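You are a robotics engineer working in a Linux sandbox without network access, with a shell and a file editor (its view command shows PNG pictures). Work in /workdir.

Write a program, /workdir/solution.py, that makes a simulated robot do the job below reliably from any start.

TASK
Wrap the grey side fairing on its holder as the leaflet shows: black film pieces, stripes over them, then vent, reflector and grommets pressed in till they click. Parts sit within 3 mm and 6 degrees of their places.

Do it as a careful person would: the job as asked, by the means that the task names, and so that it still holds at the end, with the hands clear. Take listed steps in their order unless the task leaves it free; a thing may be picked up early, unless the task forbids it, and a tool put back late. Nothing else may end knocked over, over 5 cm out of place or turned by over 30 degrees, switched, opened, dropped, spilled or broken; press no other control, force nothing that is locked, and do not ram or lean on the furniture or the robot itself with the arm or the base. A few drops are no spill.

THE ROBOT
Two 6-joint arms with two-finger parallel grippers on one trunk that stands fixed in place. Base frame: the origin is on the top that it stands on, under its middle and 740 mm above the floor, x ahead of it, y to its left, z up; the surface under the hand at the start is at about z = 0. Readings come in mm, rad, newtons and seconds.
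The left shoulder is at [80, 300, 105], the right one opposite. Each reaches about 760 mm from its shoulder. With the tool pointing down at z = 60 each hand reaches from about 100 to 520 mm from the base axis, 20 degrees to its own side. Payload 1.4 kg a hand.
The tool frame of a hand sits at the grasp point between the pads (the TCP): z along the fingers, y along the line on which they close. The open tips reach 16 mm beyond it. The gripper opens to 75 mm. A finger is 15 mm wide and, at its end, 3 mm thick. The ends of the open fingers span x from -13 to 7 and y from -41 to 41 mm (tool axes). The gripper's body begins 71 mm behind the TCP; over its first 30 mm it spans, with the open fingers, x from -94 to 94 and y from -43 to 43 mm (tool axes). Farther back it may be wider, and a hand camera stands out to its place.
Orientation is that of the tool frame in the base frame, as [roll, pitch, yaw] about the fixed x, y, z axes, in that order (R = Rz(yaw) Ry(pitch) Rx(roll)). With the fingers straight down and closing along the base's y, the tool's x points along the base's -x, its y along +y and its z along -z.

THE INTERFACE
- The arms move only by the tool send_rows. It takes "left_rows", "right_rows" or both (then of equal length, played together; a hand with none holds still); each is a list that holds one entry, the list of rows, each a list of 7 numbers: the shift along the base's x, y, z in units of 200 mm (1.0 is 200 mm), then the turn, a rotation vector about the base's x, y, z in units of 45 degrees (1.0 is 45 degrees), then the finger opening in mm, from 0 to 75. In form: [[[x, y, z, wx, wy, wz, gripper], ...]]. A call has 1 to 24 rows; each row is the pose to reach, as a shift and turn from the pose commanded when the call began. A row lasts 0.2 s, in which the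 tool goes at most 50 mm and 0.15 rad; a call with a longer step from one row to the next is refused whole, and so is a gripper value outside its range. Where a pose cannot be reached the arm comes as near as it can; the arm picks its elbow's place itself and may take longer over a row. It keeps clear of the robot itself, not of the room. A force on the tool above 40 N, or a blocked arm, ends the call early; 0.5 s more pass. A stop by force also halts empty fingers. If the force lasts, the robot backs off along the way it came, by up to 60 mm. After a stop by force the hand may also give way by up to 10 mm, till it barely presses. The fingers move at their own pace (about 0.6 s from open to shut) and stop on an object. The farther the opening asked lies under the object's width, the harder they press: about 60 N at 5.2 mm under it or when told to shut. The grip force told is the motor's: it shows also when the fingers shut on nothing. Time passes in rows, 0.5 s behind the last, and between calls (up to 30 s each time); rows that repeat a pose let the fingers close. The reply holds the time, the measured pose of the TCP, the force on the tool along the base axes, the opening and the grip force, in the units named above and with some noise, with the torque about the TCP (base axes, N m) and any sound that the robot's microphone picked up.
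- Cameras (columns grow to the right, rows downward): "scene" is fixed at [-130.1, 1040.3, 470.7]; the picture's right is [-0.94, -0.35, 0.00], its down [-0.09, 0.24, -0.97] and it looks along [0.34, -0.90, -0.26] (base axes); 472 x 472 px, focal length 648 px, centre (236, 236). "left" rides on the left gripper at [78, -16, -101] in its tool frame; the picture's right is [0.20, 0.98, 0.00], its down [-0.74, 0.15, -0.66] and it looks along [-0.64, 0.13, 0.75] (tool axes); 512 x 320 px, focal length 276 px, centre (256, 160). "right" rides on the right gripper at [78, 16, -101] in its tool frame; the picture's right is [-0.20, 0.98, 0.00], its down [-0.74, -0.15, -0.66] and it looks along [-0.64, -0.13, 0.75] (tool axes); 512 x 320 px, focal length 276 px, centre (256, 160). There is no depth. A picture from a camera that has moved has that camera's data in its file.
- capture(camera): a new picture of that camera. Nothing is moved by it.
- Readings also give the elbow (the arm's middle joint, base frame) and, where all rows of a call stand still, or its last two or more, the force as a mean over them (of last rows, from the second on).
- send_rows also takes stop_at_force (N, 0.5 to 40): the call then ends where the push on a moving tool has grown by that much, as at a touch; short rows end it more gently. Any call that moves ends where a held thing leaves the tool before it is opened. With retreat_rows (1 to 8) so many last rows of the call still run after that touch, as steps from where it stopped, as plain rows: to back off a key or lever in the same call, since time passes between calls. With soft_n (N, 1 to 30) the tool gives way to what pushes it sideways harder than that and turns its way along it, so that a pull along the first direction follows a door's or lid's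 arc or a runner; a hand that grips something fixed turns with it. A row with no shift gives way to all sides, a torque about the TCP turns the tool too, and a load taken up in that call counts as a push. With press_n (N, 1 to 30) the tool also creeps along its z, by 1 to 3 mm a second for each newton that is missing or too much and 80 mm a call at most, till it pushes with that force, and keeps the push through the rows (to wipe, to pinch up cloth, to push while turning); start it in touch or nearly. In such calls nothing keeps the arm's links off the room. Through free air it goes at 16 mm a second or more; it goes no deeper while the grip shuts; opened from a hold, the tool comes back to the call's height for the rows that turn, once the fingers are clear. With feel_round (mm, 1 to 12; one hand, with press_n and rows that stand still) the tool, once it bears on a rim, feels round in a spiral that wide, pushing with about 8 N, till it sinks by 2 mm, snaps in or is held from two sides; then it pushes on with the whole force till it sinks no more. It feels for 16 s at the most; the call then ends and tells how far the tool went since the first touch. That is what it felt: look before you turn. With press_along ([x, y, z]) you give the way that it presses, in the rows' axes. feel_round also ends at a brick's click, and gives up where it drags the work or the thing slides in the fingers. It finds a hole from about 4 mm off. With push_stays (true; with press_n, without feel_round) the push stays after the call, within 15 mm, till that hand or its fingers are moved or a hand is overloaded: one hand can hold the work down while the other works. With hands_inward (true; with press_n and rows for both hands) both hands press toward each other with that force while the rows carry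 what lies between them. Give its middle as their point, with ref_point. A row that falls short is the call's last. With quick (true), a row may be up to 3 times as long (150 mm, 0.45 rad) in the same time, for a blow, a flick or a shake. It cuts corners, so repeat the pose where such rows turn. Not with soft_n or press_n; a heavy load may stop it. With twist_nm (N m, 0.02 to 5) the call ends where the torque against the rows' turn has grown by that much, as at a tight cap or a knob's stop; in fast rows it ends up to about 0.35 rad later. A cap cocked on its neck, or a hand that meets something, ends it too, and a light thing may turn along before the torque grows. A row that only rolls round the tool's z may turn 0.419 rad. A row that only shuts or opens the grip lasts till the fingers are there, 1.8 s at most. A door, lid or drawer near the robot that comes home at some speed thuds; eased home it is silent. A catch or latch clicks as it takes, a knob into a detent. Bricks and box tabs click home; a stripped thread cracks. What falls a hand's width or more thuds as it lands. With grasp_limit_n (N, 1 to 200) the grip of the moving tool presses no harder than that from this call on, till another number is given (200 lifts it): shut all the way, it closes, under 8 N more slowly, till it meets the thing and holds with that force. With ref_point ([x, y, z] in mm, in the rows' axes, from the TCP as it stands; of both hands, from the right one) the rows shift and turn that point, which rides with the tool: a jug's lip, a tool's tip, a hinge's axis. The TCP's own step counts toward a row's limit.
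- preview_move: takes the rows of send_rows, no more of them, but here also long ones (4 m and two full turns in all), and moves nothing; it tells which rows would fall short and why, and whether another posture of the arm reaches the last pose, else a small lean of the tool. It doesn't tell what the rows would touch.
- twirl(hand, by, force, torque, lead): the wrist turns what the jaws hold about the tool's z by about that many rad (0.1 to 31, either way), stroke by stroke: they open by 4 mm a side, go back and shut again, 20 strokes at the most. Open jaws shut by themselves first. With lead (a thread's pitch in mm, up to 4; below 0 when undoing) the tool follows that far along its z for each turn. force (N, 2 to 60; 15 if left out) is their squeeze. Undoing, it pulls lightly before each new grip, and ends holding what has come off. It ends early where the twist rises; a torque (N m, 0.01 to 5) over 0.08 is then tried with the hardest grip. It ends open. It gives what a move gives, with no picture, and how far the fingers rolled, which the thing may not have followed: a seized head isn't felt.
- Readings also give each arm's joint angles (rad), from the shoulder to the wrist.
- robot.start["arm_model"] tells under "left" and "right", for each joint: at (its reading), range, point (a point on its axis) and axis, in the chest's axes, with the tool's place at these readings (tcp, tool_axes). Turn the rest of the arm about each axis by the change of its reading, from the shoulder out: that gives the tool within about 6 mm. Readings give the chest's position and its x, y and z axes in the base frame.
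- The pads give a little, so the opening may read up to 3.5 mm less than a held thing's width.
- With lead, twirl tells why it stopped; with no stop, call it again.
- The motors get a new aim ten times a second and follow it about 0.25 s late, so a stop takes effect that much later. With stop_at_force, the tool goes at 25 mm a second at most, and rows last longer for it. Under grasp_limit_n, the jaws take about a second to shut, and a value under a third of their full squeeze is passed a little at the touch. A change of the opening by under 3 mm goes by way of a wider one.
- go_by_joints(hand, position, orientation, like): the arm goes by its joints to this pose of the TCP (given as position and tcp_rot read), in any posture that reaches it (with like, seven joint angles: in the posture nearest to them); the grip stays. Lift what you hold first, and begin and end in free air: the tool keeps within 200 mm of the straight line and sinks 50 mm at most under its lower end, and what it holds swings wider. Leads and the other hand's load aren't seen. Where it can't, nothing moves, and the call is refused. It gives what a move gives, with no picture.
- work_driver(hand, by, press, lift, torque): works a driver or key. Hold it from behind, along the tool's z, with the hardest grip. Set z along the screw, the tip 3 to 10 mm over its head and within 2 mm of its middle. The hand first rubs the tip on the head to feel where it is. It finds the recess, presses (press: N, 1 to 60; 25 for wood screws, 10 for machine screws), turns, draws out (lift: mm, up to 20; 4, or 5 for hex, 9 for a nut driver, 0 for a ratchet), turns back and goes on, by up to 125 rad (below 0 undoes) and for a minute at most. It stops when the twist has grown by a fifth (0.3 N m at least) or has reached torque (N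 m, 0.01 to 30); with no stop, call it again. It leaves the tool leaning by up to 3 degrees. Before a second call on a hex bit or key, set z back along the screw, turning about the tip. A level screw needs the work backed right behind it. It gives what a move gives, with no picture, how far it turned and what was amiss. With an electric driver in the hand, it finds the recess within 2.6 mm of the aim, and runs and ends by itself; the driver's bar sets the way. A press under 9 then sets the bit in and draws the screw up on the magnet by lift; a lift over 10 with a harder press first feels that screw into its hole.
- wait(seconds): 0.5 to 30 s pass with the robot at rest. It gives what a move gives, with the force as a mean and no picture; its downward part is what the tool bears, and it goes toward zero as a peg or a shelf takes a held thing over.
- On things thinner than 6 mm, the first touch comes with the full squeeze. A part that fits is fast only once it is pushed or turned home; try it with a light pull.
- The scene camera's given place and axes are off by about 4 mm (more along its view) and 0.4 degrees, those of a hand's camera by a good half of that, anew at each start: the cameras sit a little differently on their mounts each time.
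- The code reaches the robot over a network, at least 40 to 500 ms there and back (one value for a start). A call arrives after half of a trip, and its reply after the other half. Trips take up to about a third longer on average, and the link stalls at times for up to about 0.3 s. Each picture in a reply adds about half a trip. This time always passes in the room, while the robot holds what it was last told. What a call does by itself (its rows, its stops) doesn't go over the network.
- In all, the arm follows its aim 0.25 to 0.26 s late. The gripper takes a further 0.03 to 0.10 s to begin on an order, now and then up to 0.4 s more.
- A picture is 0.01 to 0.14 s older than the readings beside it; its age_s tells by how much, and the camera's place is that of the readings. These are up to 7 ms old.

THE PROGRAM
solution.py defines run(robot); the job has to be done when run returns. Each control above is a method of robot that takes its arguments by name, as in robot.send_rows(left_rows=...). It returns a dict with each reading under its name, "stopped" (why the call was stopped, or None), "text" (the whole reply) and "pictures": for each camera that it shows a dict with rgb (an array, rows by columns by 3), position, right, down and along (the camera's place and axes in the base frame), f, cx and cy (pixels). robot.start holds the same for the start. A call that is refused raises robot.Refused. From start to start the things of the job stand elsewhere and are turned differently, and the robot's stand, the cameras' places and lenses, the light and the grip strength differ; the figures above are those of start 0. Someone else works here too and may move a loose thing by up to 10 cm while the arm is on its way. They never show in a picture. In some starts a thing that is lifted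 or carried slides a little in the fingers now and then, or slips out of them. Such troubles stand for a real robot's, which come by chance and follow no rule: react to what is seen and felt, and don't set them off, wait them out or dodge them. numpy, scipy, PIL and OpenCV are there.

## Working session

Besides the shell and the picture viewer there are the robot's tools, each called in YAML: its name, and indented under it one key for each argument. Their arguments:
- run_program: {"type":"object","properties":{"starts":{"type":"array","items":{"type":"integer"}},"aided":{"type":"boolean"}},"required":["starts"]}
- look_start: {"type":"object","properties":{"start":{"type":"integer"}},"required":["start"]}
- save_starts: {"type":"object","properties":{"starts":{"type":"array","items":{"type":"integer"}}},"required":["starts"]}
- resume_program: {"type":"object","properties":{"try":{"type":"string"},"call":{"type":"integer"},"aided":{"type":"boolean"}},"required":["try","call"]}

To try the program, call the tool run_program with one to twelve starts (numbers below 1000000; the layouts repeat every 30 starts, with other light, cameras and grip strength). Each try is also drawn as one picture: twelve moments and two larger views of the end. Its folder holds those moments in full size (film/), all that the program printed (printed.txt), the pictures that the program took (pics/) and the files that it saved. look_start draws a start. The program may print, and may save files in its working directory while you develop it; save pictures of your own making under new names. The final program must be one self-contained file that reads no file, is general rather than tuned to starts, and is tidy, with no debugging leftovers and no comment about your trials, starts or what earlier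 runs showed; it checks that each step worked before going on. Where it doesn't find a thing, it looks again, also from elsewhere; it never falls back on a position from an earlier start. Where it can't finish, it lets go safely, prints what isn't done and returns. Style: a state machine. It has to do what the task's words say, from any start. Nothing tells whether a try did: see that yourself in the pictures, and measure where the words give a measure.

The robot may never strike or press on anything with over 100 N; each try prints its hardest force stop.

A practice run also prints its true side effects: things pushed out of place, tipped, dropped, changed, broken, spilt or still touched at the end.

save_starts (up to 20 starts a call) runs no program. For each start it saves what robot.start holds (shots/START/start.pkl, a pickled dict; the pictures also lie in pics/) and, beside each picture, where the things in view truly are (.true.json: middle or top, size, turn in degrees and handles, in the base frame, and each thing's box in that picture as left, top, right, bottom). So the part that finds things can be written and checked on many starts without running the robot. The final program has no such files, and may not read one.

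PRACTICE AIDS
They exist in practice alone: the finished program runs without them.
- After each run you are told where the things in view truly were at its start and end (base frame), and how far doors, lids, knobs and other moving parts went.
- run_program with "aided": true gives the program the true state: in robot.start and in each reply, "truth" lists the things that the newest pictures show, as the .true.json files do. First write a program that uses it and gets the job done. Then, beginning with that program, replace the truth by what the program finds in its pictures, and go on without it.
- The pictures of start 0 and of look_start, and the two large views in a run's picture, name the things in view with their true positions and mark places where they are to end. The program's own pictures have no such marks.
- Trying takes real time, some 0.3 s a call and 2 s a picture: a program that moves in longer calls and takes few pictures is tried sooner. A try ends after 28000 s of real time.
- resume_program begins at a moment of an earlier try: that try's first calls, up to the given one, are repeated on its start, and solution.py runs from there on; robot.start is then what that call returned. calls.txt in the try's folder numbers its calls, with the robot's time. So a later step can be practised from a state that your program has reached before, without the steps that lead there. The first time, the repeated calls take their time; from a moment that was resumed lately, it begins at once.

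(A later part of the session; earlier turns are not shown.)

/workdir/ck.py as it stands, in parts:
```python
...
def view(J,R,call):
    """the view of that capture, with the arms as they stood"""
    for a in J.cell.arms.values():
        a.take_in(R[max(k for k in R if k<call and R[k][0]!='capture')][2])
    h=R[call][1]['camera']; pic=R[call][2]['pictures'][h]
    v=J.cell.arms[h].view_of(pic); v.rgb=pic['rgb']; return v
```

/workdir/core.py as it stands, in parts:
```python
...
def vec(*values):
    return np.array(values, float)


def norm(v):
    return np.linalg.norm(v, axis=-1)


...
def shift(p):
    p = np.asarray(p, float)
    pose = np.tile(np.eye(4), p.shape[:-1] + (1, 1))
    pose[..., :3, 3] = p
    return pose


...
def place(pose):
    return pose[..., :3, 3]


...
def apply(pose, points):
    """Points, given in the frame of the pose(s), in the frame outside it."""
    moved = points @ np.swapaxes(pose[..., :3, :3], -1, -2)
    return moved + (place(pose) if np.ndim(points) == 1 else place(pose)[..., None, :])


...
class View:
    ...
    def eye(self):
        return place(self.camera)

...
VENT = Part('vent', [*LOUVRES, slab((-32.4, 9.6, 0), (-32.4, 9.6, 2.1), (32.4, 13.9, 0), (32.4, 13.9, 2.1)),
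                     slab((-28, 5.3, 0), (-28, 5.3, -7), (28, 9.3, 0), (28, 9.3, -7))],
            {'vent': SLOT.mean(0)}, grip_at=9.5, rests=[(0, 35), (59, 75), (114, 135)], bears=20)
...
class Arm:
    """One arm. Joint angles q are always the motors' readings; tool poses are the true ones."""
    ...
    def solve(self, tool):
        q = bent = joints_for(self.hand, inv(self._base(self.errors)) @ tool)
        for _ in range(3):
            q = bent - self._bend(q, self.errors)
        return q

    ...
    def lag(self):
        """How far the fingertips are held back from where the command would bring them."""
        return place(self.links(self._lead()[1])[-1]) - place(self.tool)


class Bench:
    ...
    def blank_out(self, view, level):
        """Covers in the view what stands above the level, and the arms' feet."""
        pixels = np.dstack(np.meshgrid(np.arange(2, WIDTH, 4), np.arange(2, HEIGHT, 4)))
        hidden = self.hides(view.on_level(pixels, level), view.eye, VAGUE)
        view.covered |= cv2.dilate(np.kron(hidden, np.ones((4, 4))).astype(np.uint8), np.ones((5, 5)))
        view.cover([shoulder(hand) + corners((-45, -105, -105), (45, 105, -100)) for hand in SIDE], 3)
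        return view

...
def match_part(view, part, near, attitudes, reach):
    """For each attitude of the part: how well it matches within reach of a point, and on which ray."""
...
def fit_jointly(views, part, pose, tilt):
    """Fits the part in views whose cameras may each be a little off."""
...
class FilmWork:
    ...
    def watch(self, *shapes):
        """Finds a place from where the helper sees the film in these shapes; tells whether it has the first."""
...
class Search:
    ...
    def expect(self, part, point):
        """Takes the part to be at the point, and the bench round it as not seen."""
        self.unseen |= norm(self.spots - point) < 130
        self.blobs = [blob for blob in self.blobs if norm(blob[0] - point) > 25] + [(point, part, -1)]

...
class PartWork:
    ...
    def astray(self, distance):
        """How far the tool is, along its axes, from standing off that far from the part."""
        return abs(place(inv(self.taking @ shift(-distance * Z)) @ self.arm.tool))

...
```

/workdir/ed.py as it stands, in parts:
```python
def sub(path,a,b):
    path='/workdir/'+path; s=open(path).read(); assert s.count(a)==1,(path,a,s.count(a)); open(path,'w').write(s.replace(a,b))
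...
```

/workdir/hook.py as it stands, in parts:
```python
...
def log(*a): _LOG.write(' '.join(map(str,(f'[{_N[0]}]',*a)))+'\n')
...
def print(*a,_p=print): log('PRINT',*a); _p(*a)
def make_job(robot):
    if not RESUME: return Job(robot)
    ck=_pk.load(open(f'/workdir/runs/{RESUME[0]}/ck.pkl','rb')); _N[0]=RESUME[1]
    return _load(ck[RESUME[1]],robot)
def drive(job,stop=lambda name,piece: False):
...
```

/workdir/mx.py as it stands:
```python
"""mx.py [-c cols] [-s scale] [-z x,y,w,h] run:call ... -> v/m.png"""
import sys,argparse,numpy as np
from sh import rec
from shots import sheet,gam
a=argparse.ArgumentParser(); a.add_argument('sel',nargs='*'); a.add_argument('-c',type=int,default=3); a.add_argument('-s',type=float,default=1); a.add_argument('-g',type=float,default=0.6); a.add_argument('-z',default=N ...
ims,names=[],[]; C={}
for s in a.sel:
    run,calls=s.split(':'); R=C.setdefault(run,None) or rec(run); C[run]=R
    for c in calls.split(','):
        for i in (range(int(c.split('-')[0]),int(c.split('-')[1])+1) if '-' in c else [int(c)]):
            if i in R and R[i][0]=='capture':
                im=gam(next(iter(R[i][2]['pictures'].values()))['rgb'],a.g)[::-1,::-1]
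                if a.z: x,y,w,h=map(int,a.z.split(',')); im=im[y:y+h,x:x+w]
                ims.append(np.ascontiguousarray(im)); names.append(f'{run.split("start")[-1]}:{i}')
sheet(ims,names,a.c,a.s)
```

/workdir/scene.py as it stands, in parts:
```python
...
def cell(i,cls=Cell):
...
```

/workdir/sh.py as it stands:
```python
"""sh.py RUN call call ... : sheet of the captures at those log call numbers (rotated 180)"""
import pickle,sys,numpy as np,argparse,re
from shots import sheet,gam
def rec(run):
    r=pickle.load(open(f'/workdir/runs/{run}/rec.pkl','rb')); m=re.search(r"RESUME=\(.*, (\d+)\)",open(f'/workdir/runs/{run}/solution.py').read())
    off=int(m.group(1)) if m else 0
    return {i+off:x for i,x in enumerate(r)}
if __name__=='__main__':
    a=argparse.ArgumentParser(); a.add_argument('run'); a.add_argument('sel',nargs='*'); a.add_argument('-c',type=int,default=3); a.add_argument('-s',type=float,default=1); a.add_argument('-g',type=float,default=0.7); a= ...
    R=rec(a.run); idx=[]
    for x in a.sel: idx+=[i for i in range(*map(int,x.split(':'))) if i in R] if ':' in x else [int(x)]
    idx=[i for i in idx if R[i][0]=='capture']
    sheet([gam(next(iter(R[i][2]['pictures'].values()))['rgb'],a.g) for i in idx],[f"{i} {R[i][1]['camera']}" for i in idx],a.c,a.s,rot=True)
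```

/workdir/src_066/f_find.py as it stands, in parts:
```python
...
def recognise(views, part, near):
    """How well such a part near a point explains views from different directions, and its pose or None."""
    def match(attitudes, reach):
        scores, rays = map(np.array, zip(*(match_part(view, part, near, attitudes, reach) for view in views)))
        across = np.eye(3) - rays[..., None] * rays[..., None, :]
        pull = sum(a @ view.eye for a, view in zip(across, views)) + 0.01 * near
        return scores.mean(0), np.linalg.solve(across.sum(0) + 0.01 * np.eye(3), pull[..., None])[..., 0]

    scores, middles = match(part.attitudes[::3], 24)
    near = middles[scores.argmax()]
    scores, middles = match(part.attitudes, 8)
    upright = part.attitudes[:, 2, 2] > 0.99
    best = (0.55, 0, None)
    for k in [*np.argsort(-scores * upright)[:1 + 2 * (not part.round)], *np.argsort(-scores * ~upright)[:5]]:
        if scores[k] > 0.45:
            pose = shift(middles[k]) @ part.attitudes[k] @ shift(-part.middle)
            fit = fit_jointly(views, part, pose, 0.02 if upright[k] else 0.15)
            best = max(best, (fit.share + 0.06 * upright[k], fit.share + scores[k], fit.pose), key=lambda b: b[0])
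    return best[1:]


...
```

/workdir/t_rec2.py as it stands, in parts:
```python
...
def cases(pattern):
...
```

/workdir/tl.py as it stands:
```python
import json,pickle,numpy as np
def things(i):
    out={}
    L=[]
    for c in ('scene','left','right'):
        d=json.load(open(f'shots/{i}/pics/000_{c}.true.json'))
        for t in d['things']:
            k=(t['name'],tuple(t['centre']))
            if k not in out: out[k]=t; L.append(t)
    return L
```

run_program:
  starts: [1043,8,1046,1041,1033]

```text
start 1043: the program ran to its end; ended at 393 s after 163 calls; force stops 0; side effects: wp reflector is still touched; picture: runs/068_start1043/film.png
truly, at the start (base frame, mm): long black film piece middle [434.0, -357.0, 70.0], turned 180.0 degrees; teal vinyl stripe middle [402.0, -514.0, 70.0], turned -180.0 degrees; tapered black film piece middle [329.0, 133.0, 70.0], turned -14.0 degrees; red vinyl stripe middle [332.0, 295.0, 70.0], turned -14.0 degrees; pointed black film piece middle [316.0, 218.0, 70.0], turned -14.0 degrees; short black film piece middle [380.0, -438.0, 70.0], turned -180.0 degrees; black vent grille middle [175.0, 14.0, 10.0], turned 165.0 degrees; rubber grommet middle [429.0, -563.0, 9.0], turned -79.0 degrees; liner block middle [377.0, 197.0, 35.0], turned -104.0 degrees; orange felt squeegee middle [152.0, -404.0, 5.0], turned -109.0 degrees; stepped side panel middle [394.0, -620.0, 64.0], turned -90.0 degrees; slotted rack middle [385.0, -665.0, 9.0], turned -90.0 degrees; stepped side panel middle [394.0, -665.0, 64.0], turned -90.0 degrees; teal header sign middle [385.0, -710.0, 40.0], turned 0.0 degrees; liner block middle [459.0, -430.0, 35.0], turned -90.0 degrees; cross screwdriver middle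 [300.0, 578.0, 15.0], turned 0.0 degrees
truly, at the end (base frame, mm): long black film piece middle [434.0, -357.0, 70.0], turned 180.0 degrees; tapered black film piece middle [330.0, 133.0, 70.0], turned -14.0 degrees; red vinyl stripe middle [332.0, 295.0, 70.0], turned -14.0 degrees; pointed black film piece middle [314.0, -46.0, 34.0], turned -89.0 degrees; short black film piece middle [380.0, -438.0, 70.0], turned -180.0 degrees; black vent grille middle [320.0, -118.0, 45.0], turned -90.0 degrees; orange reflector middle [537.0, -169.0, 42.0], turned 110.0 degrees; rubber grommet middle [256.0, -311.0, 9.0], turned 175.0 degrees; rubber grommet middle [484.0, -292.0, 9.0], turned 30.0 degrees; fittings board middle [475.0, -130.0, 8.0], turned -90.0 degrees; side fairing leaflet middle [669.0, -130.0, 133.0], turned -90.0 degrees; grey side fairing middle [317.0, -140.0, 27.0], turned -90.0 degrees; liner block middle [377.0, 196.0, 35.0], turned -104.0 degrees; liner block middle [459.0, -430.0, 35.0], turned -90.0 degrees; cross screwdriver middle [300.0, 578.0, 15.0], turned 0.0 degrees; gold cup washer middle [289.0, 655.0, 34.0], turned -90.0 degrees
DEV WATCHDOG

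start 8: the program ran to its end; ended at 365 s after 185 calls; force stops 0; side effects: none; picture: runs/068_start8/film.png
truly, at the start (base frame, mm): long black film piece middle [435.0, -303.0, 70.0], turned 174.0 degrees; teal vinyl stripe middle [386.0, -456.0, 70.0], turned 174.0 degrees; tapered black film piece middle [458.0, 176.0, 70.0], turned 3.0 degrees; red vinyl stripe middle [412.0, 335.0, 70.0], turned 3.0 degrees; pointed black film piece middle [414.0, 258.0, 70.0], turned 3.0 degrees; short black film piece middle [375.0, -378.0, 70.0], turned 174.0 degrees; black vent grille middle [227.0, 146.0, 10.0], turned 43.0 degrees; orange reflector middle [538.0, 67.0, 10.0], turned 32.0 degrees; rubber grommet middle [263.0, -359.0, 18.0], turned 33.0 degrees; rubber grommet middle [273.0, -411.0, 13.0], turned -47.0 degrees; rubber grommet middle [556.0, -523.0, 9.0], turned 159.0 degrees; liner block middle [484.0, 255.0, 35.0], turned -87.0 degrees; orange felt squeegee middle [241.0, -377.0, 5.0], turned -98.0 degrees; stepped side panel middle [394.0, -570.0, 64.0], turned -90.0 degrees; slotted rack middle [385.0, -615.0, 9.0], turned -90.0 degrees; stepped side panel middle [394.0, -615.0, 64.0], turned -90.0 degrees
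truly, at the end (base frame, mm): long black film piece middle [435.0, -303.0, 70.0], turned 174.0 degrees; teal vinyl stripe middle [386.0, -456.0, 70.0], turned 174.0 degrees; tapered black film piece middle [458.0, 176.0, 70.0], turned 3.0 degrees; red vinyl stripe middle [412.0, 335.0, 70.0], turned 3.0 degrees; pointed black film piece middle [315.0, 4.0, 34.0], turned -89.0 degrees; short black film piece middle [375.0, -378.0, 70.0], turned 174.0 degrees; black vent grille middle [320.0, -69.0, 45.0], turned -89.0 degrees; orange reflector middle [538.0, 67.0, 10.0], turned 32.0 degrees; rubber grommet middle [263.0, -359.0, 18.0], turned 33.0 degrees; rubber grommet middle [273.0, -411.0, 13.0], turned -47.0 degrees; rubber grommet middle [556.0, -523.0, 9.0], turned 159.0 degrees; fittings board middle [475.0, -80.0, 8.0], turned -90.0 degrees; side fairing leaflet middle [669.0, -80.0, 133.0], turned -90.0 degrees; liner block middle [484.0, 255.0, 35.0], turned -87.0 degrees; liner block middle [451.0, -378.0, 35.0], turned -96.0 degrees; orange felt squeegee middle [241.0, -377.0, 5.0], turned -98.0 degrees
DEV WATCHDOG

start 1046: the program ran to its end; ended at 353 s after 167 calls; force stops 0; side effects: none; picture: runs/068_start1046/film.png
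truly, at the start (base frame, mm): long black film piece middle [413.0, -241.0, 70.0], turned 177.0 degrees; teal vinyl stripe middle [372.0, -396.0, 70.0], turned 177.0 degrees; tapered black film piece middle [357.0, 302.0, 70.0], turned 21.0 degrees; red vinyl stripe middle [265.0, 439.0, 70.0], turned 21.0 degrees; pointed black film piece middle [293.0, 370.0, 70.0], turned 21.0 degrees; short black film piece middle [356.0, -319.0, 70.0], turned 177.0 degrees; black vent grille middle [427.0, -18.0, 11.0], turned -90.0 degrees; orange reflector middle [451.0, 227.0, 10.0], turned 77.0 degrees; rubber grommet middle [539.0, -127.0, 9.0], turned -23.0 degrees; rubber grommet middle [311.0, -189.0, 9.0], turned 166.0 degrees; rubber grommet middle [229.0, -302.0, 18.0], turned -47.0 degrees; liner block middle [434.0, -315.0, 35.0], turned -93.0 degrees; liner block middle [359.0, 386.0, 35.0], turned -69.0 degrees; stepped side panel middle [394.0, -470.0, 64.0], turned -90.0 degrees; stepped side panel middle [394.0, -515.0, 64.0], turned -90.0 degrees; orange felt squeegee middle [198.0, -274.0, 5.0], turned -73.0 degrees
truly, at the end (base frame, mm): long black film piece middle [413.0, -241.0, 70.0], turned 177.0 degrees; teal vinyl stripe middle [372.0, -396.0, 70.0], turned 177.0 degrees; tapered black film piece middle [357.0, 302.0, 70.0], turned 21.0 degrees; red vinyl stripe middle [265.0, 439.0, 70.0], turned 21.0 degrees; pointed black film piece middle [314.0, 103.0, 34.0], turned -89.0 degrees; short black film piece middle [356.0, -319.0, 70.0], turned 177.0 degrees; black vent grille middle [427.0, -18.0, 11.0], turned -90.0 degrees; orange reflector middle [451.0, 227.0, 10.0], turned 77.0 degrees; rubber grommet middle [539.0, -127.0, 9.0],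 turned -23.0 degrees; rubber grommet middle [311.0, -189.0, 9.0], turned 166.0 degrees; liner block middle [359.0, 386.0, 35.0], turned -69.0 degrees; fittings board middle [475.0, 20.0, 8.0], turned -90.0 degrees; grey side fairing middle [317.0, 8.0, 27.0], turned -90.0 degrees; liner block middle [434.0, -315.0, 35.0], turned -93.0 degrees; side fairing leaflet middle [658.0, 135.0, 133.0], turned -88.0 degrees; teal vinyl roll middle [711.0, -358.0, 153.0], turned -120.0 degrees
DEV WATCHDOG

start 1041: the program ran to its end; ended at 349 s after 182 calls; force stops 0; side effects: wp reflector is still touched; picture: runs/068_start1041/film.png
truly, at the start (base frame, mm): long black film piece middle [426.0, -327.0, 70.0], turned -177.0 degrees; teal vinyl stripe middle [401.0, -485.0, 70.0], turned -177.0 degrees; tapered black film piece middle [406.0, 197.0, 70.0], turned 32.0 degrees; red vinyl stripe middle [292.0, 314.0, 70.0], turned 32.0 degrees; pointed black film piece middle [333.0, 252.0, 70.0], turned 32.0 degrees; short black film piece middle [376.0, -410.0, 70.0], turned -177.0 degrees; black vent grille middle [475.0, 15.0, 19.0], turned -90.0 degrees; orange reflector middle [435.0, -135.0, 10.0], turned 35.0 degrees; rubber grommet middle [540.0, -255.0, 9.0], turned 16.0 degrees; rubber grommet middle [218.0, -362.0, 18.0], turned -104.0 degrees; rubber grommet middle [536.0, -126.0, 9.0], turned -61.0 degrees; liner block middle [394.0, 279.0, 35.0], turned -58.0 degrees; orange felt squeegee middle [183.0, -357.0, 5.0], turned -52.0 degrees; stepped side panel middle [394.0, -570.0, 64.0], turned -90.0 degrees; slotted rack middle [385.0, -615.0, 9.0], turned -90.0 degrees; stepped side panel middle [394.0, -615.0, 64.0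], turned -90.0 degrees
truly, at the end (base frame, mm): long black film piece middle [426.0, -327.0, 70.0], turned -177.0 degrees; teal vinyl stripe middle [401.0, -485.0, 70.0], turned -177.0 degrees; tapered black film piece middle [406.0, 197.0, 70.0], turned 32.0 degrees; red vinyl stripe middle [292.0, 314.0, 70.0], turned 32.0 degrees; pointed black film piece middle [315.0, 4.0, 34.0], turned -90.0 degrees; short black film piece middle [376.0, -410.0, 70.0], turned -177.0 degrees; black vent grille middle [320.0, -69.0, 45.0], turned -90.0 degrees; orange reflector middle [321.0, -118.0, 44.0], turned 125.0 degrees; rubber grommet middle [540.0, -255.0, 9.0], turned 16.0 degrees; rubber grommet middle [218.0, -362.0, 18.0], turned -104.0 degrees; rubber grommet middle [536.0, -126.0, 9.0], turned -61.0 degrees; grey side fairing middle [318.0, -91.0, 27.0], turned -90.0 degrees; fittings board middle [475.0, -80.0, 8.0], turned -90.0 degrees; liner block middle [394.0, 279.0, 35.0], turned -58.0 degrees; orange felt squeegee middle [183.0, -357.0, 5.0], turned -52.0 degrees; liner block middle [454.0, -399.0, 35.0], turned -87.0 degrees
DEV WATCHDOG

start 1033: the program ran to its end; ended at 373 s after 158 calls; force stops 0; side effects: none; picture: runs/068_start1033/film.png
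truly, at the start (base frame, mm): long black film piece middle [407.0, -217.0, 70.0], turned 177.0 degrees; teal vinyl stripe middle [366.0, -372.0, 70.0], turned 177.0 degrees; tapered black film piece middle [400.0, 248.0, 70.0], turned 4.0 degrees; red vinyl stripe middle [352.0, 406.0, 70.0], turned 4.0 degrees; pointed black film piece middle [356.0, 330.0, 70.0], turned 4.0 degrees; short black film piece middle [350.0, -295.0, 70.0], turned 177.0 degrees; black vent grille middle [149.0, 255.0, 10.0], turned 45.0 degrees; orange reflector middle [535.0, 70.0, 10.0], turned -136.0 degrees; rubber grommet middle [248.0, 195.0, 9.0], turned 51.0 degrees; rubber grommet middle [430.0, 86.0, 9.0], turned 29.0 degrees; rubber grommet middle [522.0, -113.0, 9.0], turned 31.0 degrees; liner block middle [426.0, 327.0, 35.0], turned -86.0 degrees; liner block middle [427.0, -291.0, 35.0], turned -93.0 degrees; orange felt squeegee middle [262.0, -289.0, 5.0], turned -61.0 degrees; stepped side panel middle [394.0, -470.0, 64.0], turned -90.0 degrees; stepped side panel middle [394.0, -515.0, 64.0], turned -90.0 degrees
truly, at the end (base frame, mm): long black film piece middle [407.0, -217.0, 70.0], turned 177.0 degrees; teal vinyl stripe middle [366.0, -372.0, 70.0], turned 177.0 degrees; tapered black film piece middle [401.0, 248.0, 70.0], turned 4.0 degrees; red vinyl stripe middle [353.0, 406.0, 70.0], turned 4.0 degrees; pointed black film piece middle [314.0, 104.0, 34.0], turned -89.0 degrees; short black film piece middle [350.0, -295.0, 70.0], turned 177.0 degrees; black vent grille middle [149.0, 255.0, 10.0], turned 45.0 degrees; orange reflector middle [535.0, 70.0, 10.0], turned -136.0 degrees; rubber grommet middle [248.0, 195.0, 9.0], turned 51.0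 degrees; rubber grommet middle [430.0, 86.0, 9.0], turned 29.0 degrees; rubber grommet middle [522.0, -113.0, 9.0], turned 31.0 degrees; fittings board middle [475.0, 20.0, 8.0], turned -90.0 degrees; grey side fairing middle [317.0, 9.0, 27.0], turned -90.0 degrees; stepped side panel middle [394.0, -470.0, 64.0], turned -90.0 degrees; liner block middle [427.0, -291.0, 35.0], turned -93.0 degrees; stepped side panel middle [394.0, -515.0, 64.0], turned -90.0 degrees
DEV WATCHDOG
```

```bash
cd /workdir; uptime; ps aux --sort=-%cpu | head -5 | cut -c1-150; for r in runs/068_*; do echo "== $r"; grep -E "FINAL|Trouble|FAILED|  ! |RES |astray|cpu|examine|\] plan" $r/log.txt | cut -c1-120; tail -3 $r/log.txt | cut -c1-100; done; grep cpu runs/067*/log.txt
```

```text
 12:38:37 up 19:54,  0 users,  load average: 0.34, 0.35, 0.35
USER       PID %CPU %MEM    VSZ   RSS TTY      STAT START   TIME COMMAND
root        52  0.9  0.0      0     0 ?        S    Dec23  11:15 [kswapd0]
root     14145  0.5  0.0      0     0 ?        I    09:13   1:08 [kdamond.0]
root         1  0.5  0.3  69952 16152 ?        S<Ll Dec23   6:13 /process_api --firecracker-init --addr 0.0.0.0:2024 --max-ws-buffer-size 32768 --bloc
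== runs/068_start1033
[49] plan pointed film pitch [35. 35. 35. 35. 40. 50. 60. 60.] roll [0. 0. 0. 0. 0. 0. 0. 0.] skew 15 side -1 angle 70
[103] FINAL pointed film x y deg [-0.59 -0.07  0.38] corner 1.9 col [ 0.1  0.2  0.3 -0.   0.   0.  -0.   0.   0. ]
[158] cpu 20.242134732
[158] WATCHDOG
[158] PRINT DEV WATCHDOG
[158] cpu 20.242134732
== runs/068_start1041
[50] plan pointed film pitch [35. 35. 35. 35. 35. 40. 50. 50.] roll [0. 0. 0. 0. 0. 0. 0. 0.] skew 25 side 1 angle 70
[106] measure FAILED
[108] FINAL pointed film x y deg [-0.02 -0.24 -0.28] corner 1.2 col [ 0.3  0.3  0.3 -0.  -0.  -0.  -0.  -0.   0. ]
[127] examine vent [456.  23.  11.] ('vent', array([456.6,  17.3,  17.2]), 'tilt 2')
[127] plan vent left vent cost 0.1 lean -10 roll 0 op 38 pick z [ 0.03 -0.19 -0.98] x [ 0.    0.98 -0.19] place z [ 0.  
[132] astray 28 [2.1  1.23 1.15]
[137] astray 0 [0.31 0.6  1.  ]
[148]   ! send_rows ['left_rows'] heard: snap
[158] examine reflector [ 418. -129.   11.] ('reflector', array([ 416.5, -128.5,    4.8]), 'tilt 1')
[158] plan reflector right reflector cost 0.6 lean -10 roll 0 op 39 pick z [ 0.17  0.   -0.99] x [-0.99 -0.01 -0.17] pla
[161] astray 28 [0.62 0.11 0.3 ]
[164] astray 0 [0.98 0.33 0.13]
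[182] cpu 27.834810295999997
[182] WATCHDOG
[182] PRINT DEV WATCHDOG
[182] cpu 27.834810295999997
== runs/068_start1043
[53] plan pointed film pitch [40. 40. 40. 40. 40. 50. 60. 60.] roll [0. 0. 0. 0. 0. 0. 0. 0.] skew 5 side -1 angle 70
[107] measure FAILED
[109] FINAL pointed film x y deg [1.09 0.03 0.74] corner 1.6 col [ 0.3  0.3  0.3 -0.   0.   0.  -0.   0.   0. ]
[127] examine vent [176.  15.  11.] ('vent', array([175.3,  15.3,   5.8]), 'tilt 4')
[127] plan vent right vent cost 0.1 lean 0 roll 0 op 38 pick z [ 0.02  0.06 -1.  ] x [-0.97  0.25 -0.  ] place z [-0.  0
[131] astray 28 [0.21 0.01 0.1 ]
[134] astray 0 [0.06 0.07 0.47]
[144]   ! send_rows ['right_rows'] heard: snap
[154] examine reflector [ 537. -163.   11.] ('reflector', array([ 537.3, -162.9,    4.2]), 'tilt 1')
[154] plan reflector right reflector cost 0.3 lean 10 roll 0 op 39 pick z [ 0.02  0.17 -0.98] x [0.16 0.97 0.17] place z
[158] astray 28 [2.34 0.1  1.71]
[161] astray 0 [0.78 0.11 0.71]
[163] cpu 27.287346802
[163] WATCHDOG
[163] PRINT DEV WATCHDOG
[163] cpu 27.287346802
== runs/068_start1046
[50] plan pointed film pitch [45. 40. 35. 35. 35. 40. 45. 45.] roll [0. 0. 0. 0. 0. 0. 0. 0.] skew -5 side -1 angle 70
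[111] FINAL pointed film x y deg [ 0.74 -0.9   0.56] corner 1.7 col [ 0.1  0.2  0.3 -0.   0.   0.1 -0.   0.   0.1]
[127] examine vent [436. -21.  11.] None
[167] cpu 24.97551198
[167] WATCHDOG
[167] PRINT DEV WATCHDOG
[167] cpu 24.97551198
== runs/068_start8
[51] plan pointed film pitch [35. 35. 35. 35. 35. 40. 40. 40.] roll [0. 0. 0. 0. 0. 0. 0. 0.] skew 15 side -1 angle 70
[108] FINAL pointed film x y deg [-0.23  0.46  0.73] corner 1.3 col [0.1 0.2 0.3 0.1 0.1 0.1 0.1 0.1 0.1]
[159] examine vent [219. 144.  11.] ('vent', array([217.8, 146.7,   4.9]), 'tilt 3')
[159] plan vent left vent cost 0.2 lean -10 roll 0 op 38 pick z [ 0.1   0.16 -0.98] x [-0.71 -0.68 -0.18] place z [ 0.  
[162] astray 28 [1.77 0.49 1.72]
[167] astray 0 [1.55 0.68 0.12]
[180]   ! send_rows ['left_rows'] heard: snap
[185] cpu 25.56574304
[185] WATCHDOG
[185] PRINT DEV WATCHDOG
[185] cpu 25.56574304
runs/067_start13/log.txt:[113] cpu 16.42668093
runs/067_start27/log.txt:[114] cpu 15.405323562000001
runs/067_start29/log.txt:[109] cpu 14.366140656
runs/067_start32/log.txt:[116] cpu 14.781455280000001
runs/067_start39/log.txt:[115] cpu 19.036203912
runs/067_start57/log.txt:[113] cpu 14.224413150999998
runs/067_start59/log.txt:[122] cpu 16.618859053999998
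runs/067_start9/log.txt:[109] cpu 16.260128411
```

```bash
cd /workdir && for r in runs/063_* runs/066_* runs/067_* runs/068_*; do echo "$r $(stat -c '%w' $r/log.txt | cut -c12-19) $(stat -c '%y' $r/log.txt | cut -c12-19) $(stat -c '%y' $r/film.png | cut -c12-19) $(wc -l < $r/calls.txt)"; done
```

```text
runs/063_start1022 10:17:43 11:12:40 00:00:00 666
runs/063_start1023 10:16:38 11:16:06 00:00:00 740
runs/063_start1027 10:16:38 11:19:16 00:00:00 812
runs/063_start1028 10:17:55 11:12:12 00:00:00 710
runs/063_start1029 10:17:35 11:20:04 00:00:00 748
runs/063_start1033 10:18:37 11:16:51 00:00:00 658
runs/063_start1041 10:16:39 11:16:10 00:00:00 716
runs/063_start1043 10:18:44 11:24:07 00:00:00 807
runs/063_start1045 10:17:38 11:13:03 00:00:00 676
runs/063_start1046 10:16:38 11:25:28 00:00:00 976
runs/063_start1047 10:18:41 11:18:15 00:00:00 781
runs/063_start1049 10:18:39 11:19:11 00:00:00 791
runs/066_start13 12:01:10 12:06:08 00:00:00 101
runs/066_start2 12:02:00 12:07:15 00:00:00 118
runs/066_start27 12:01:34 12:06:58 00:00:00 117
runs/066_start29 12:01:37 12:06:33 00:00:00 113
runs/066_start32 12:01:11 12:08:06 00:00:00 147
runs/066_start39 12:01:33 12:06:16 00:00:00 111
runs/066_start43 12:01:08 12:06:19 00:00:00 110
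runs/066_start57 12:01:36 12:06:22 00:00:00 110
runs/066_start59 12:01:59 12:06:27 00:00:00 112
runs/066_start9 12:01:10 12:06:37 00:00:00 117
runs/067_start13 12:12:10 12:16:48 00:00:00 113
runs/067_start27 12:12:09 12:16:57 00:00:00 114
runs/067_start29 12:11:45 12:16:09 00:00:00 109
runs/067_start32 12:11:44 12:16:49 00:00:00 116
runs/067_start39 12:11:44 12:16:33 00:00:00 115
runs/067_start57 12:12:10 12:16:39 00:00:00 113
runs/067_start59 12:11:44 12:16:39 00:00:00 122
runs/067_start9 12:12:08 12:16:23 00:00:00 109
runs/068_start1033 12:28:53 12:36:54 00:00:00 158
runs/068_start1041 12:28:53 12:36:54 00:00:00 182
runs/068_start1043 12:29:16 12:37:18 00:00:00 163
runs/068_start1046 12:28:54 12:36:54 00:00:00 167
runs/068_start8 12:28:53 12:36:55 00:00:00 185
```

```bash
cd /workdir && grep -E "STATE|scan|examine" runs/068_start1046/log.txt | sed -n '12,40p' | cut -c1-150;  grep -E "STATE|scan|examine" runs/068_start1033/log.txt | sed -n '12,60p' | cut -c1-150; python3 mx.py -c 3 -s 1 068_start1046:121-127 2>&1 | tail -2
```

```text
[71] STATE ease pointed film t 132.2
[91] STATE pin pointed film t 156.5
[100] STATE smooth pointed film t 170.7
[109] STATE check pointed film t 200.4
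[111] STATE next_work  t 202.8
[111] STATE begin vent t 202.8
[114] scan unseen 731 [('v', 436, -24, 0.6)]
[116] scan unseen 675 [('v', 436, -24, 0.6), ('g', 413, -202, 0.4)]
[119] scan unseen 616 [('g', 413, -202, 0.4), ('g', 545, -130, 0.5), ('v', 436, -21, 0.2)]
[127] examine vent [436. -21.  11.] None
[130] scan unseen 585 [('g', 413, -202, 0.4), ('g', 545, -130, 0.5), ('v', 436, -18, 0.2)]
[132] scan unseen 545 [('g', 413, -202, 0.4), ('g', 547, -125, 0.5), ('g', 321, -187, 0.5), ('v', 436, -18, 0.2)]
[134] scan unseen 498 [('g', 413, -202, 0.4), ('g', 547, -125, 0.5), ('g', 233, -311, 0.5), ('g', 320, -190, 0.4), ('v', 436, -18, 0.2)]
[137] scan unseen 480 [('g', 413, -202, 0.4), ('g', 233, -311, 0.5), ('g', 320, -190, 0.4), ('g', 547, -125, 0.5), ('v', 433, -20, 0.2)]
[139] scan unseen 404 [('g', 413, -202, 0.4), ('g', 233, -311, 0.5), ('g', 320, -190, 0.4), ('g', 547, -125, 0.5), ('v', 433, -20, 0.2), ('r', 458, 23
[143] scan unseen 396 [('g', 413, -202, 0.4), ('g', 233, -311, 0.5), ('g', 319, -189, 0.1), ('v', 433, -20, 0.2), ('g', 547, -125, 0.4), ('r', 458, 23
[146] scan unseen 389 [('g', 413, -202, 0.4), ('g', 233, -311, 0.5), ('g', 319, -189, 0.1), ('v', 433, -20, 0.2), ('g', 547, -125, 0.4), ('g', 435, -1
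[149] scan unseen 344 [('g', 413, -202, 0.4), ('g', 233, -311, 0.5), ('g', 435, -1, 1.0), ('r', 458, 230, 0.1), ('g', 319, -189, 0.1), ('g', 545, -125
[152] scan unseen 331 [('g', 413, -202, 0.4), ('g', 233, -311, 0.5), ('g', 435, -1, 1.0), ('g', 319, -189, 0.1), ('v', 433, -20, 0.2), ('v', 483, -215
[156] scan unseen 323 [('g', 413, -202, 0.4), ('g', 233, -311, 0.5), ('g', 435, -1, 1.0), ('g', 319, -189, 0.1), ('v', 433, -20, 0.2), ('v', 483, -215
[159] scan unseen 319 [('g', 413, -202, 0.4), ('g', 233, -311, 0.5), ('g', 319, -189, 0.1), ('v', 433, -20, 0.2), ('v', 483, -215, 1.1), ('g', 545, -1
[162] scan unseen 309 [('g', 413, -202, 0.4), ('g', 233, -311, 0.5), ('v', 483, -215, 1.1), ('g', 384, 278, 0.5), ('g', 437, -39, 0.6), ('g', 432, 9, 
[165] scan unseen 299 [('g', 413, -202, 0.4), ('g', 233, -311, 0.5), ('g', 384, 278, 0.5), ('g', 437, -39, 0.6), ('g', 432, 9, 0.7), ('g', 319, -189, 
[70] STATE ease pointed film t 152.9
[84] STATE pin pointed film t 174.0
[92] STATE smooth pointed film t 189.4
[101] STATE check pointed film t 218.3
[103] STATE next_work  t 221.2
[103] STATE begin vent t 221.2
[105] scan unseen 688 [('g', 426, 73, 0.2)]
[108] scan unseen 572 [('g', 249, 190, 0.5), ('g', 427, 72, 0.1)]
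[111] scan unseen 492 [('g', 249, 190, 0.5), ('g', 427, 72, 0.1), ('g', 492, 212, 1.0), ('r', 532, 56, 0.1)]
[114] scan unseen 478 [('g', 249, 190, 0.5), ('g', 492, 212, 1.0), ('g', 427, 72, 0.1), ('r', 532, 56, 0.1)]
[117] scan unseen 460 [('g', 492, 212, 1.0), ('g', 249, 190, 0.1), ('g', 427, 72, 0.1), ('r', 535, 51, 0.1)]
[120] scan unseen 406 [('g', 492, 212, 1.0), ('g', 249, 190, 0.1), ('g', 427, 72, 0.1), ('g', 509, -127, 0.1), ('r', 535, 51, 0.1)]
[122] scan unseen 376 [('g', 492, 212, 1.0), ('g', 249, 190, 0.1), ('g', 509, -127, 0.1), ('r', 535, 51, 0.1), ('g', 427, 72, 0.1)]
[125] scan unseen 334 [('g', 492, 212, 1.0), ('g', 509, -127, 0.1), ('r', 535, 51, 0.1), ('g', 156, 239, 1.0), ('g', 249, 190, 0.1), ('g', 427, 72, 0.
[129] scan unseen 324 [('g', 492, 212, 1.0), ('g', 509, -127, 0.1), ('g', 156, 239, 1.0), ('g', 249, 190, 0.1), ('g', 427, 72, 0.1), ('r', 535, 51, 0.
[132] scan unseen 317 [('g', 492, 212, 1.0), ('g', 156, 239, 1.0), ('g', 249, 190, 0.1), ('r', 535, 51, 0.1), ('g', 471, 97, 0.9), ('g', 427, 72, 0.1)
[135] scan unseen 311 [('g', 492, 212, 1.0), ('g', 156, 239, 1.0), ('g', 249, 190, 0.1), ('g', 471, 97, 0.9), ('g', 510, -128, 0.1), ('g', 427, 72, 0.
[138] scan unseen 307 [('g', 492, 212, 1.0), ('g', 156, 239, 1.0), ('g', 249, 190, 0.1), ('g', 471, 97, 0.9), ('g', 510, -128, 0.1), ('g', 427, 72, 0.
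[140] scan unseen 295 [('g', 492, 212, 1.0), ('g', 156, 239, 1.0), ('g', 249, 190, 0.1), ('g', 471, 97, 0.9), ('g', 427, 72, 0.1), ('r', 535, 51, 0.1)
[143] scan unseen 286 [('g', 492, 212, 1.0), ('g', 156, 239, 1.0), ('g', 471, 97, 0.9), ('g', 509, -129, 0.1), ('g', 427, 72, 0.1), ('g', 249, 190, 0.
[145] scan unseen 272 [('g', 492, 212, 1.0), ('g', 156, 239, 1.0), ('g', 471, 97, 0.9), ('g', 509, -129, 0.1), ('g', 176, 266, 0.6), ('g', 249, 190, 0
[148] scan unseen 267 [('g', 492, 212, 1.0), ('g', 156, 239, 1.0), ('g', 471, 97, 0.9), ('g', 176, 266, 0.6), ('g', 249, 190, 0.1), ('g', 427, 72, 0.1
[151] scan unseen 262 [('g', 492, 212, 1.0), ('g', 156, 239, 1.0), ('g', 471, 97, 0.9), ('g', 176, 266, 0.6), ('g', 511, -127, 0.1), ('r', 535, 51, 0.
[154] scan unseen 249 [('g', 492, 212, 1.0), ('g', 156, 239, 1.0), ('g', 471, 97, 0.9), ('g', 176, 266, 0.6), ('g', 511, -127, 0.1), ('r', 535, 51, 0.
[157] scan unseen 246 [('g', 492, 212, 1.0), ('g', 156, 239, 1.0), ('g', 471, 97, 0.9), ('g', 176, 266, 0.6), ('g', 511, -127, 0.1), ('g', 249, 190, 0
```

View /workdir/v/m.png

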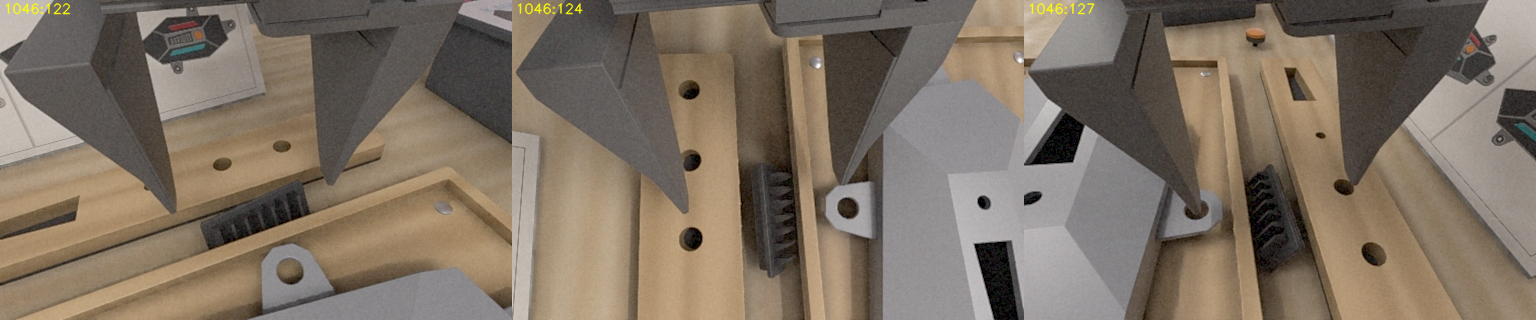

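```bash
cd /workdir && timeout 200 python3 t_rec3.py '068_start1046' 2>&1 | cut -c1-200; cat ck.py; python3 - <<'E'
import tl
for i in range(30):
    for t in tl.things(i):
        if any(k in t['name'] for k in ('vent','grommet','reflector')) and t.get('tilt',0)>5: print(i,t['name'],t['centre'],t['tilt'])
E
```

```text
068 1046 127 None 3 U (5, 76, 46, 77) N [(174, 75, 50, 76), (157, 73, 53, 73), (32, 74, 43, 75)]
"""load(RUN) -> (namespace, {call: job loader}, rec)"""
import pickle,io,runpy,os,sys,numpy as np,core
from sh import rec
class FR:
    class Refused(Exception): pass
def job(run,call):
    ck=pickle.load(open(f'/workdir/runs/{run}/ck.pkl','rb')); call=max(k for k in ck if k<=call)
    class U(pickle.Unpickler):
        def persistent_load(s,p): return FR() if p=='robot' else FR.Refused if p[0]=='refused' else core.FILMS[p[1]] if p[0]=='film' else core.PARTS[p[1]] if p[0]=='part' else getattr(core,p[1])
    J=U(io.BytesIO(ck[call])).load()
    if not hasattr(J,'work'): J.work=J.queue[0] if J.queue else None
    return J
def view(J,R,call):
    """the view of that capture, with the arms as they stood"""
    for a in J.cell.arms.values():
        a.take_in(R[max(k for k in R if k<call and R[k][0]!='capture')][2])
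    h=R[call][1]['camera']; pic=R[call][2]['pictures'][h]
    v=J.cell.arms[h].view_of(pic); v.rgb=pic['rgb']; return v
1 rubber grommet [237.0, -228.0, 13.0] 90
2 rubber grommet [300.0, -295.0, 9.0] 93
16 rubber grommet [252.0, -364.0, 10.0] 92
18 rubber grommet [430.0, -25.0, 9.0] 90
24 orange reflector [438.0, -51.0, 9.0] 44
26 black vent grille [427.0, -18.0, 11.0] 59
27 rubber grommet [236.0, -359.0, 13.0] 90
29 rubber grommet [200.0, -385.0, 9.0] 93
```

```bash
cd /workdir && cat > t_rec4.py <<'E'
from t_rec2 import *
def cands(views, part, near):
    def match(attitudes, reach):
        scores, rays = map(np.array, zip(*(match_part(view, part, near, attitudes, reach) for view in views)))
        across = np.eye(3) - rays[..., None] * rays[..., None, :]
        pull = sum(a @ view.eye for a, view in zip(across, views)) + 0.01 * near
        return scores.mean(0), np.linalg.solve(across.sum(0) + 0.01 * np.eye(3), pull[..., None])[..., 0]
    scores, middles = match(part.attitudes[::3], 24)
    near = middles[scores.argmax()]
    scores, middles = match(part.attitudes, 8)
    roll=np.arange(len(scores))%12; out=[]
    for r in range(12):
        k=np.argmax(scores*(roll==r))
        pose = shift(middles[k]) @ part.attitudes[k] @ shift(-part.middle)
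        fit = fit_jointly(views, part, pose, 0.02 if r==0 else 0.15)
        out.append('%d:y%d t%d m%d s%d/%d z%d'%(30*r,10*(k//12),np.degrees(np.arccos(np.clip(fit.pose[2,2],-1,1))),100*scores[k],100*fit.share,fit.seen,apply(fit.pose,part.points)[:,2].min()))
    return out
for pat in sys.argv[1:]:
    for run,call,name,near,views,t in cases(pat):
        if name=='vent' and views and call<510:
            c=ck.job(run,call-1).cell
            for level in (21,12):
                print(run,call,t,level,*cands([c.bench.blank_out(v,level) for v in views],VENT,near),sep=' | ',flush=True)
E
(timeout 200 python3 t_rec4.py '068_start1046' > /tmp/a.txt 2>&1 &  timeout 200 python3 t_rec4.py '063_start1046' > /tmp/b.txt 2>&1; wait); cat /tmp/a.txt /tmp/b.txt
```

```text
068_start1046 | 127 | None | 21 | 0:y270 t5 m76 s45/454 z3 | 30:y270 t31 m74 s43/435 z0 | 60:y270 t60 m74 s45/440 z-1 | 90:y270 t92 m66 s50/450 z-3 | 120:y270 t120 m69 s41/451 z0 | 150:y270 t146 m73 s46/479 z-1 | 180:y270 t173 m74 s50/410 z-1 | 210:y270 t157 m73 s52/398 z2 | 240:y270 t120 m72 s44/476 z1 | 270:y270 t93 m67 s34/455 z-2 | 300:y270 t61 m69 s32/471 z1 | 330:y270 t27 m73 s42/484 z1
068_start1046 | 127 | None | 12 | 0:y270 t1 m65 s49/312 z4 | 30:y270 t31 m67 s52/351 z0 | 60:y270 t60 m65 s51/399 z-1 | 90:y270 t90 m57 s51/386 z-4 | 120:y270 t118 m61 s42/432 z0 | 150:y270 t157 m63 s47/370 z-3 | 180:y270 t174 m65 s56/323 z0 | 210:y270 t155 m66 s57/327 z-4 | 240:y270 t122 m64 s57/342 z-3 | 270:y270 t85 m56 s41/439 z0 | 300:y270 t60 m61 s34/438 z0 | 330:y270 t28 m64 s44/429 z2
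063_start1046 | 486 | ('vent', 59, 9) | 21 | 0:y270 t1 m75 s58/435 z5 | 30:y270 t29 m74 s37/426 z-1 | 60:y270 t66 m73 s46/506 z0 | 90:y270 t92 m66 s44/463 z-2 | 120:y270 t119 m70 s44/437 z0 | 150:y270 t159 m73 s51/438 z-4 | 180:y270 t175 m73 s54/425 z0 | 210:y270 t146 m72 s46/418 z0 | 240:y270 t120 m71 s41/466 z-2 | 270:y270 t91 m66 s30/469 z-1 | 300:y270 t58 m71 s42/435 z-3 | 330:y270 t27 m73 s41/479 z1
063_start1046 | 486 | ('vent', 59, 9) | 12 | 0:y270 t3 m66 s50/322 z2 | 30:y270 t29 m68 s46/350 z-1 | 60:y270 t63 m65 s48/408 z0 | 90:y270 t90 m58 s37/389 z-4 | 120:y270 t118 m62 s43/413 z-1 | 150:y270 t155 m64 s57/312 z-6 | 180:y270 t172 m64 s54/350 z-3 | 210:y270 t157 m66 s57/362 z-4 | 240:y270 t122 m64 s49/372 z-5 | 270:y270 t92 m57 s41/417 z0 | 300:y270 t64 m62 s39/438 z-1 | 330:y270 t26 m64 s40/405 z1
063_start1046 | 505 | ('vent', 90, 8) | 21 | 0:y270 t0 m67 s57/425 z8 | 30:y270 t22 m67 s47/395 z4 | 60:y270 t65 m68 s39/439 z2 | 90:y270 t86 m66 s45/467 z2 | 120:y270 t124 m69 s37/449 z1 | 150:y270 t154 m68 s32/444 z1 | 180:y270 t172 m65 s46/380 z2 | 210:y100 t147 m65 s37/456 z0 | 240:y100 t121 m67 s32/439 z0 | 270:y90 t87 m64 s37/478 z-1 | 300:y270 t63 m69 s41/477 z0 | 330:y270 t27 m70 s34/446 z7
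063_start1046 | 505 | ('vent', 90, 8) | 12 | 0:y270 t0 m58 s59/371 z8 | 30:y270 t29 m58 s39/381 z5 | 60:y90 t59 m60 s39/439 z-3 | 90:y270 t90 m57 s35/422 z0 | 120:y270 t119 m60 s34/442 z2 | 150:y270 t162 m60 s38/355 z2 | 180:y270 t176 m56 s42/329 z3 | 210:y270 t156 m58 s55/369 z1 | 240:y270 t118 m58 s43/408 z3 | 270:y270 t93 m56 s38/442 z1 | 300:y270 t60 m62 s38/432 z0 | 330:y270 t28 m62 s46/378 z6
```

```bash
cd /workdir && python3 - <<'E'
from ed import *
p='src/f_find.py'
sub(p,"""            best = max(best, (fit.share + 0.06 * upright[k], fit.share + scores[k], fit.pose), key=lambda b: b[0])
""","""            rank = fit.share + 0.06 * upright[k]
            # In a shady gap the vent's edges hardly show, but nothing else has its silhouette.
            if upright[k] and not part.round and scores[k] > 0.62:
                rank = max(rank, 0.6)
            best = max(best, (rank, fit.share + scores[k], fit.pose), key=lambda b: b[0])
""")
E
cat > x_pp.py <<'E'
LIMITS[:]=[9,600]
watch(Cell,'shove_block',lambda r,s,a,p: log('RES shoved',r,place(s.blocks[a.hand])))
_f=Arm.follow
def _fl(s,*a,**k):
    r=_f(s,*a,**k)
    if _sys._getframe(1).f_code.co_name=='shove': log('RES shove',place(s.tool),s.lag(),s.force)
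    return r
Arm.follow=_fl
watch(PartWork,'close_in',lambda r,s,d,w,p: log('astray',d,s.astray(d)))
def _truth(r,s,part,p):
    for a in s.cell.arms.values():
        for t in a.reply.get('truth') or []:
            if part.name in t['name'] and norm(vec(*t['centre'])-p)<50: log('RES truth',t['centre'],t.get('tilt'),t.get('yaw')); return
watch(Search,'examine',_truth)
@dev
def run(robot):
    import os,re
    layout=int(re.search(r'start(\d+)',os.getcwd()).group(1))%30
    job=make_job(robot); w=job.queue[7 if layout==26 else 9]
    w.last_seen={26:vec(427,-18,11),23:vec(429,-563,11),8:vec(556,-523,11)}[layout]
    job.cell.search.expect(w.part,w.last_seen)
    job.queue[1:]=[w]
    drive(job)
E
python3 build.py dev x_pp.py; mkdir -p /tmp/start26 && cat smoke.py | head -30
```

```text
"""plays a recorded run's replies to solution.py (open loop) to catch plain errors"""
import os,sys,runpy,pickle,tempfile
R=pickle.load(open('/workdir/runs/%s/rec.pkl'%(sys.argv[1] if len(sys.argv)>1 else '055_start30'),'rb')); N=int(sys.argv[2]) if len(sys.argv)>2 else 12
class Stop(BaseException): pass
class Robot:
    class Refused(Exception): pass
    start=R[0][2]; k=0
    def __getattr__(s,name):
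        def call(**kw):
            s.k+=1
            if s.k>N or R[s.k][0]!=name: raise Stop
            return R[s.k][2]
        return call
d=tempfile.mkdtemp(suffix='_start0'); os.chdir(d); r=Robot()
try: runpy.run_path('/workdir/solution.py')['run'](r)
except Stop: print('smoke ok after',r.k,'calls')
```

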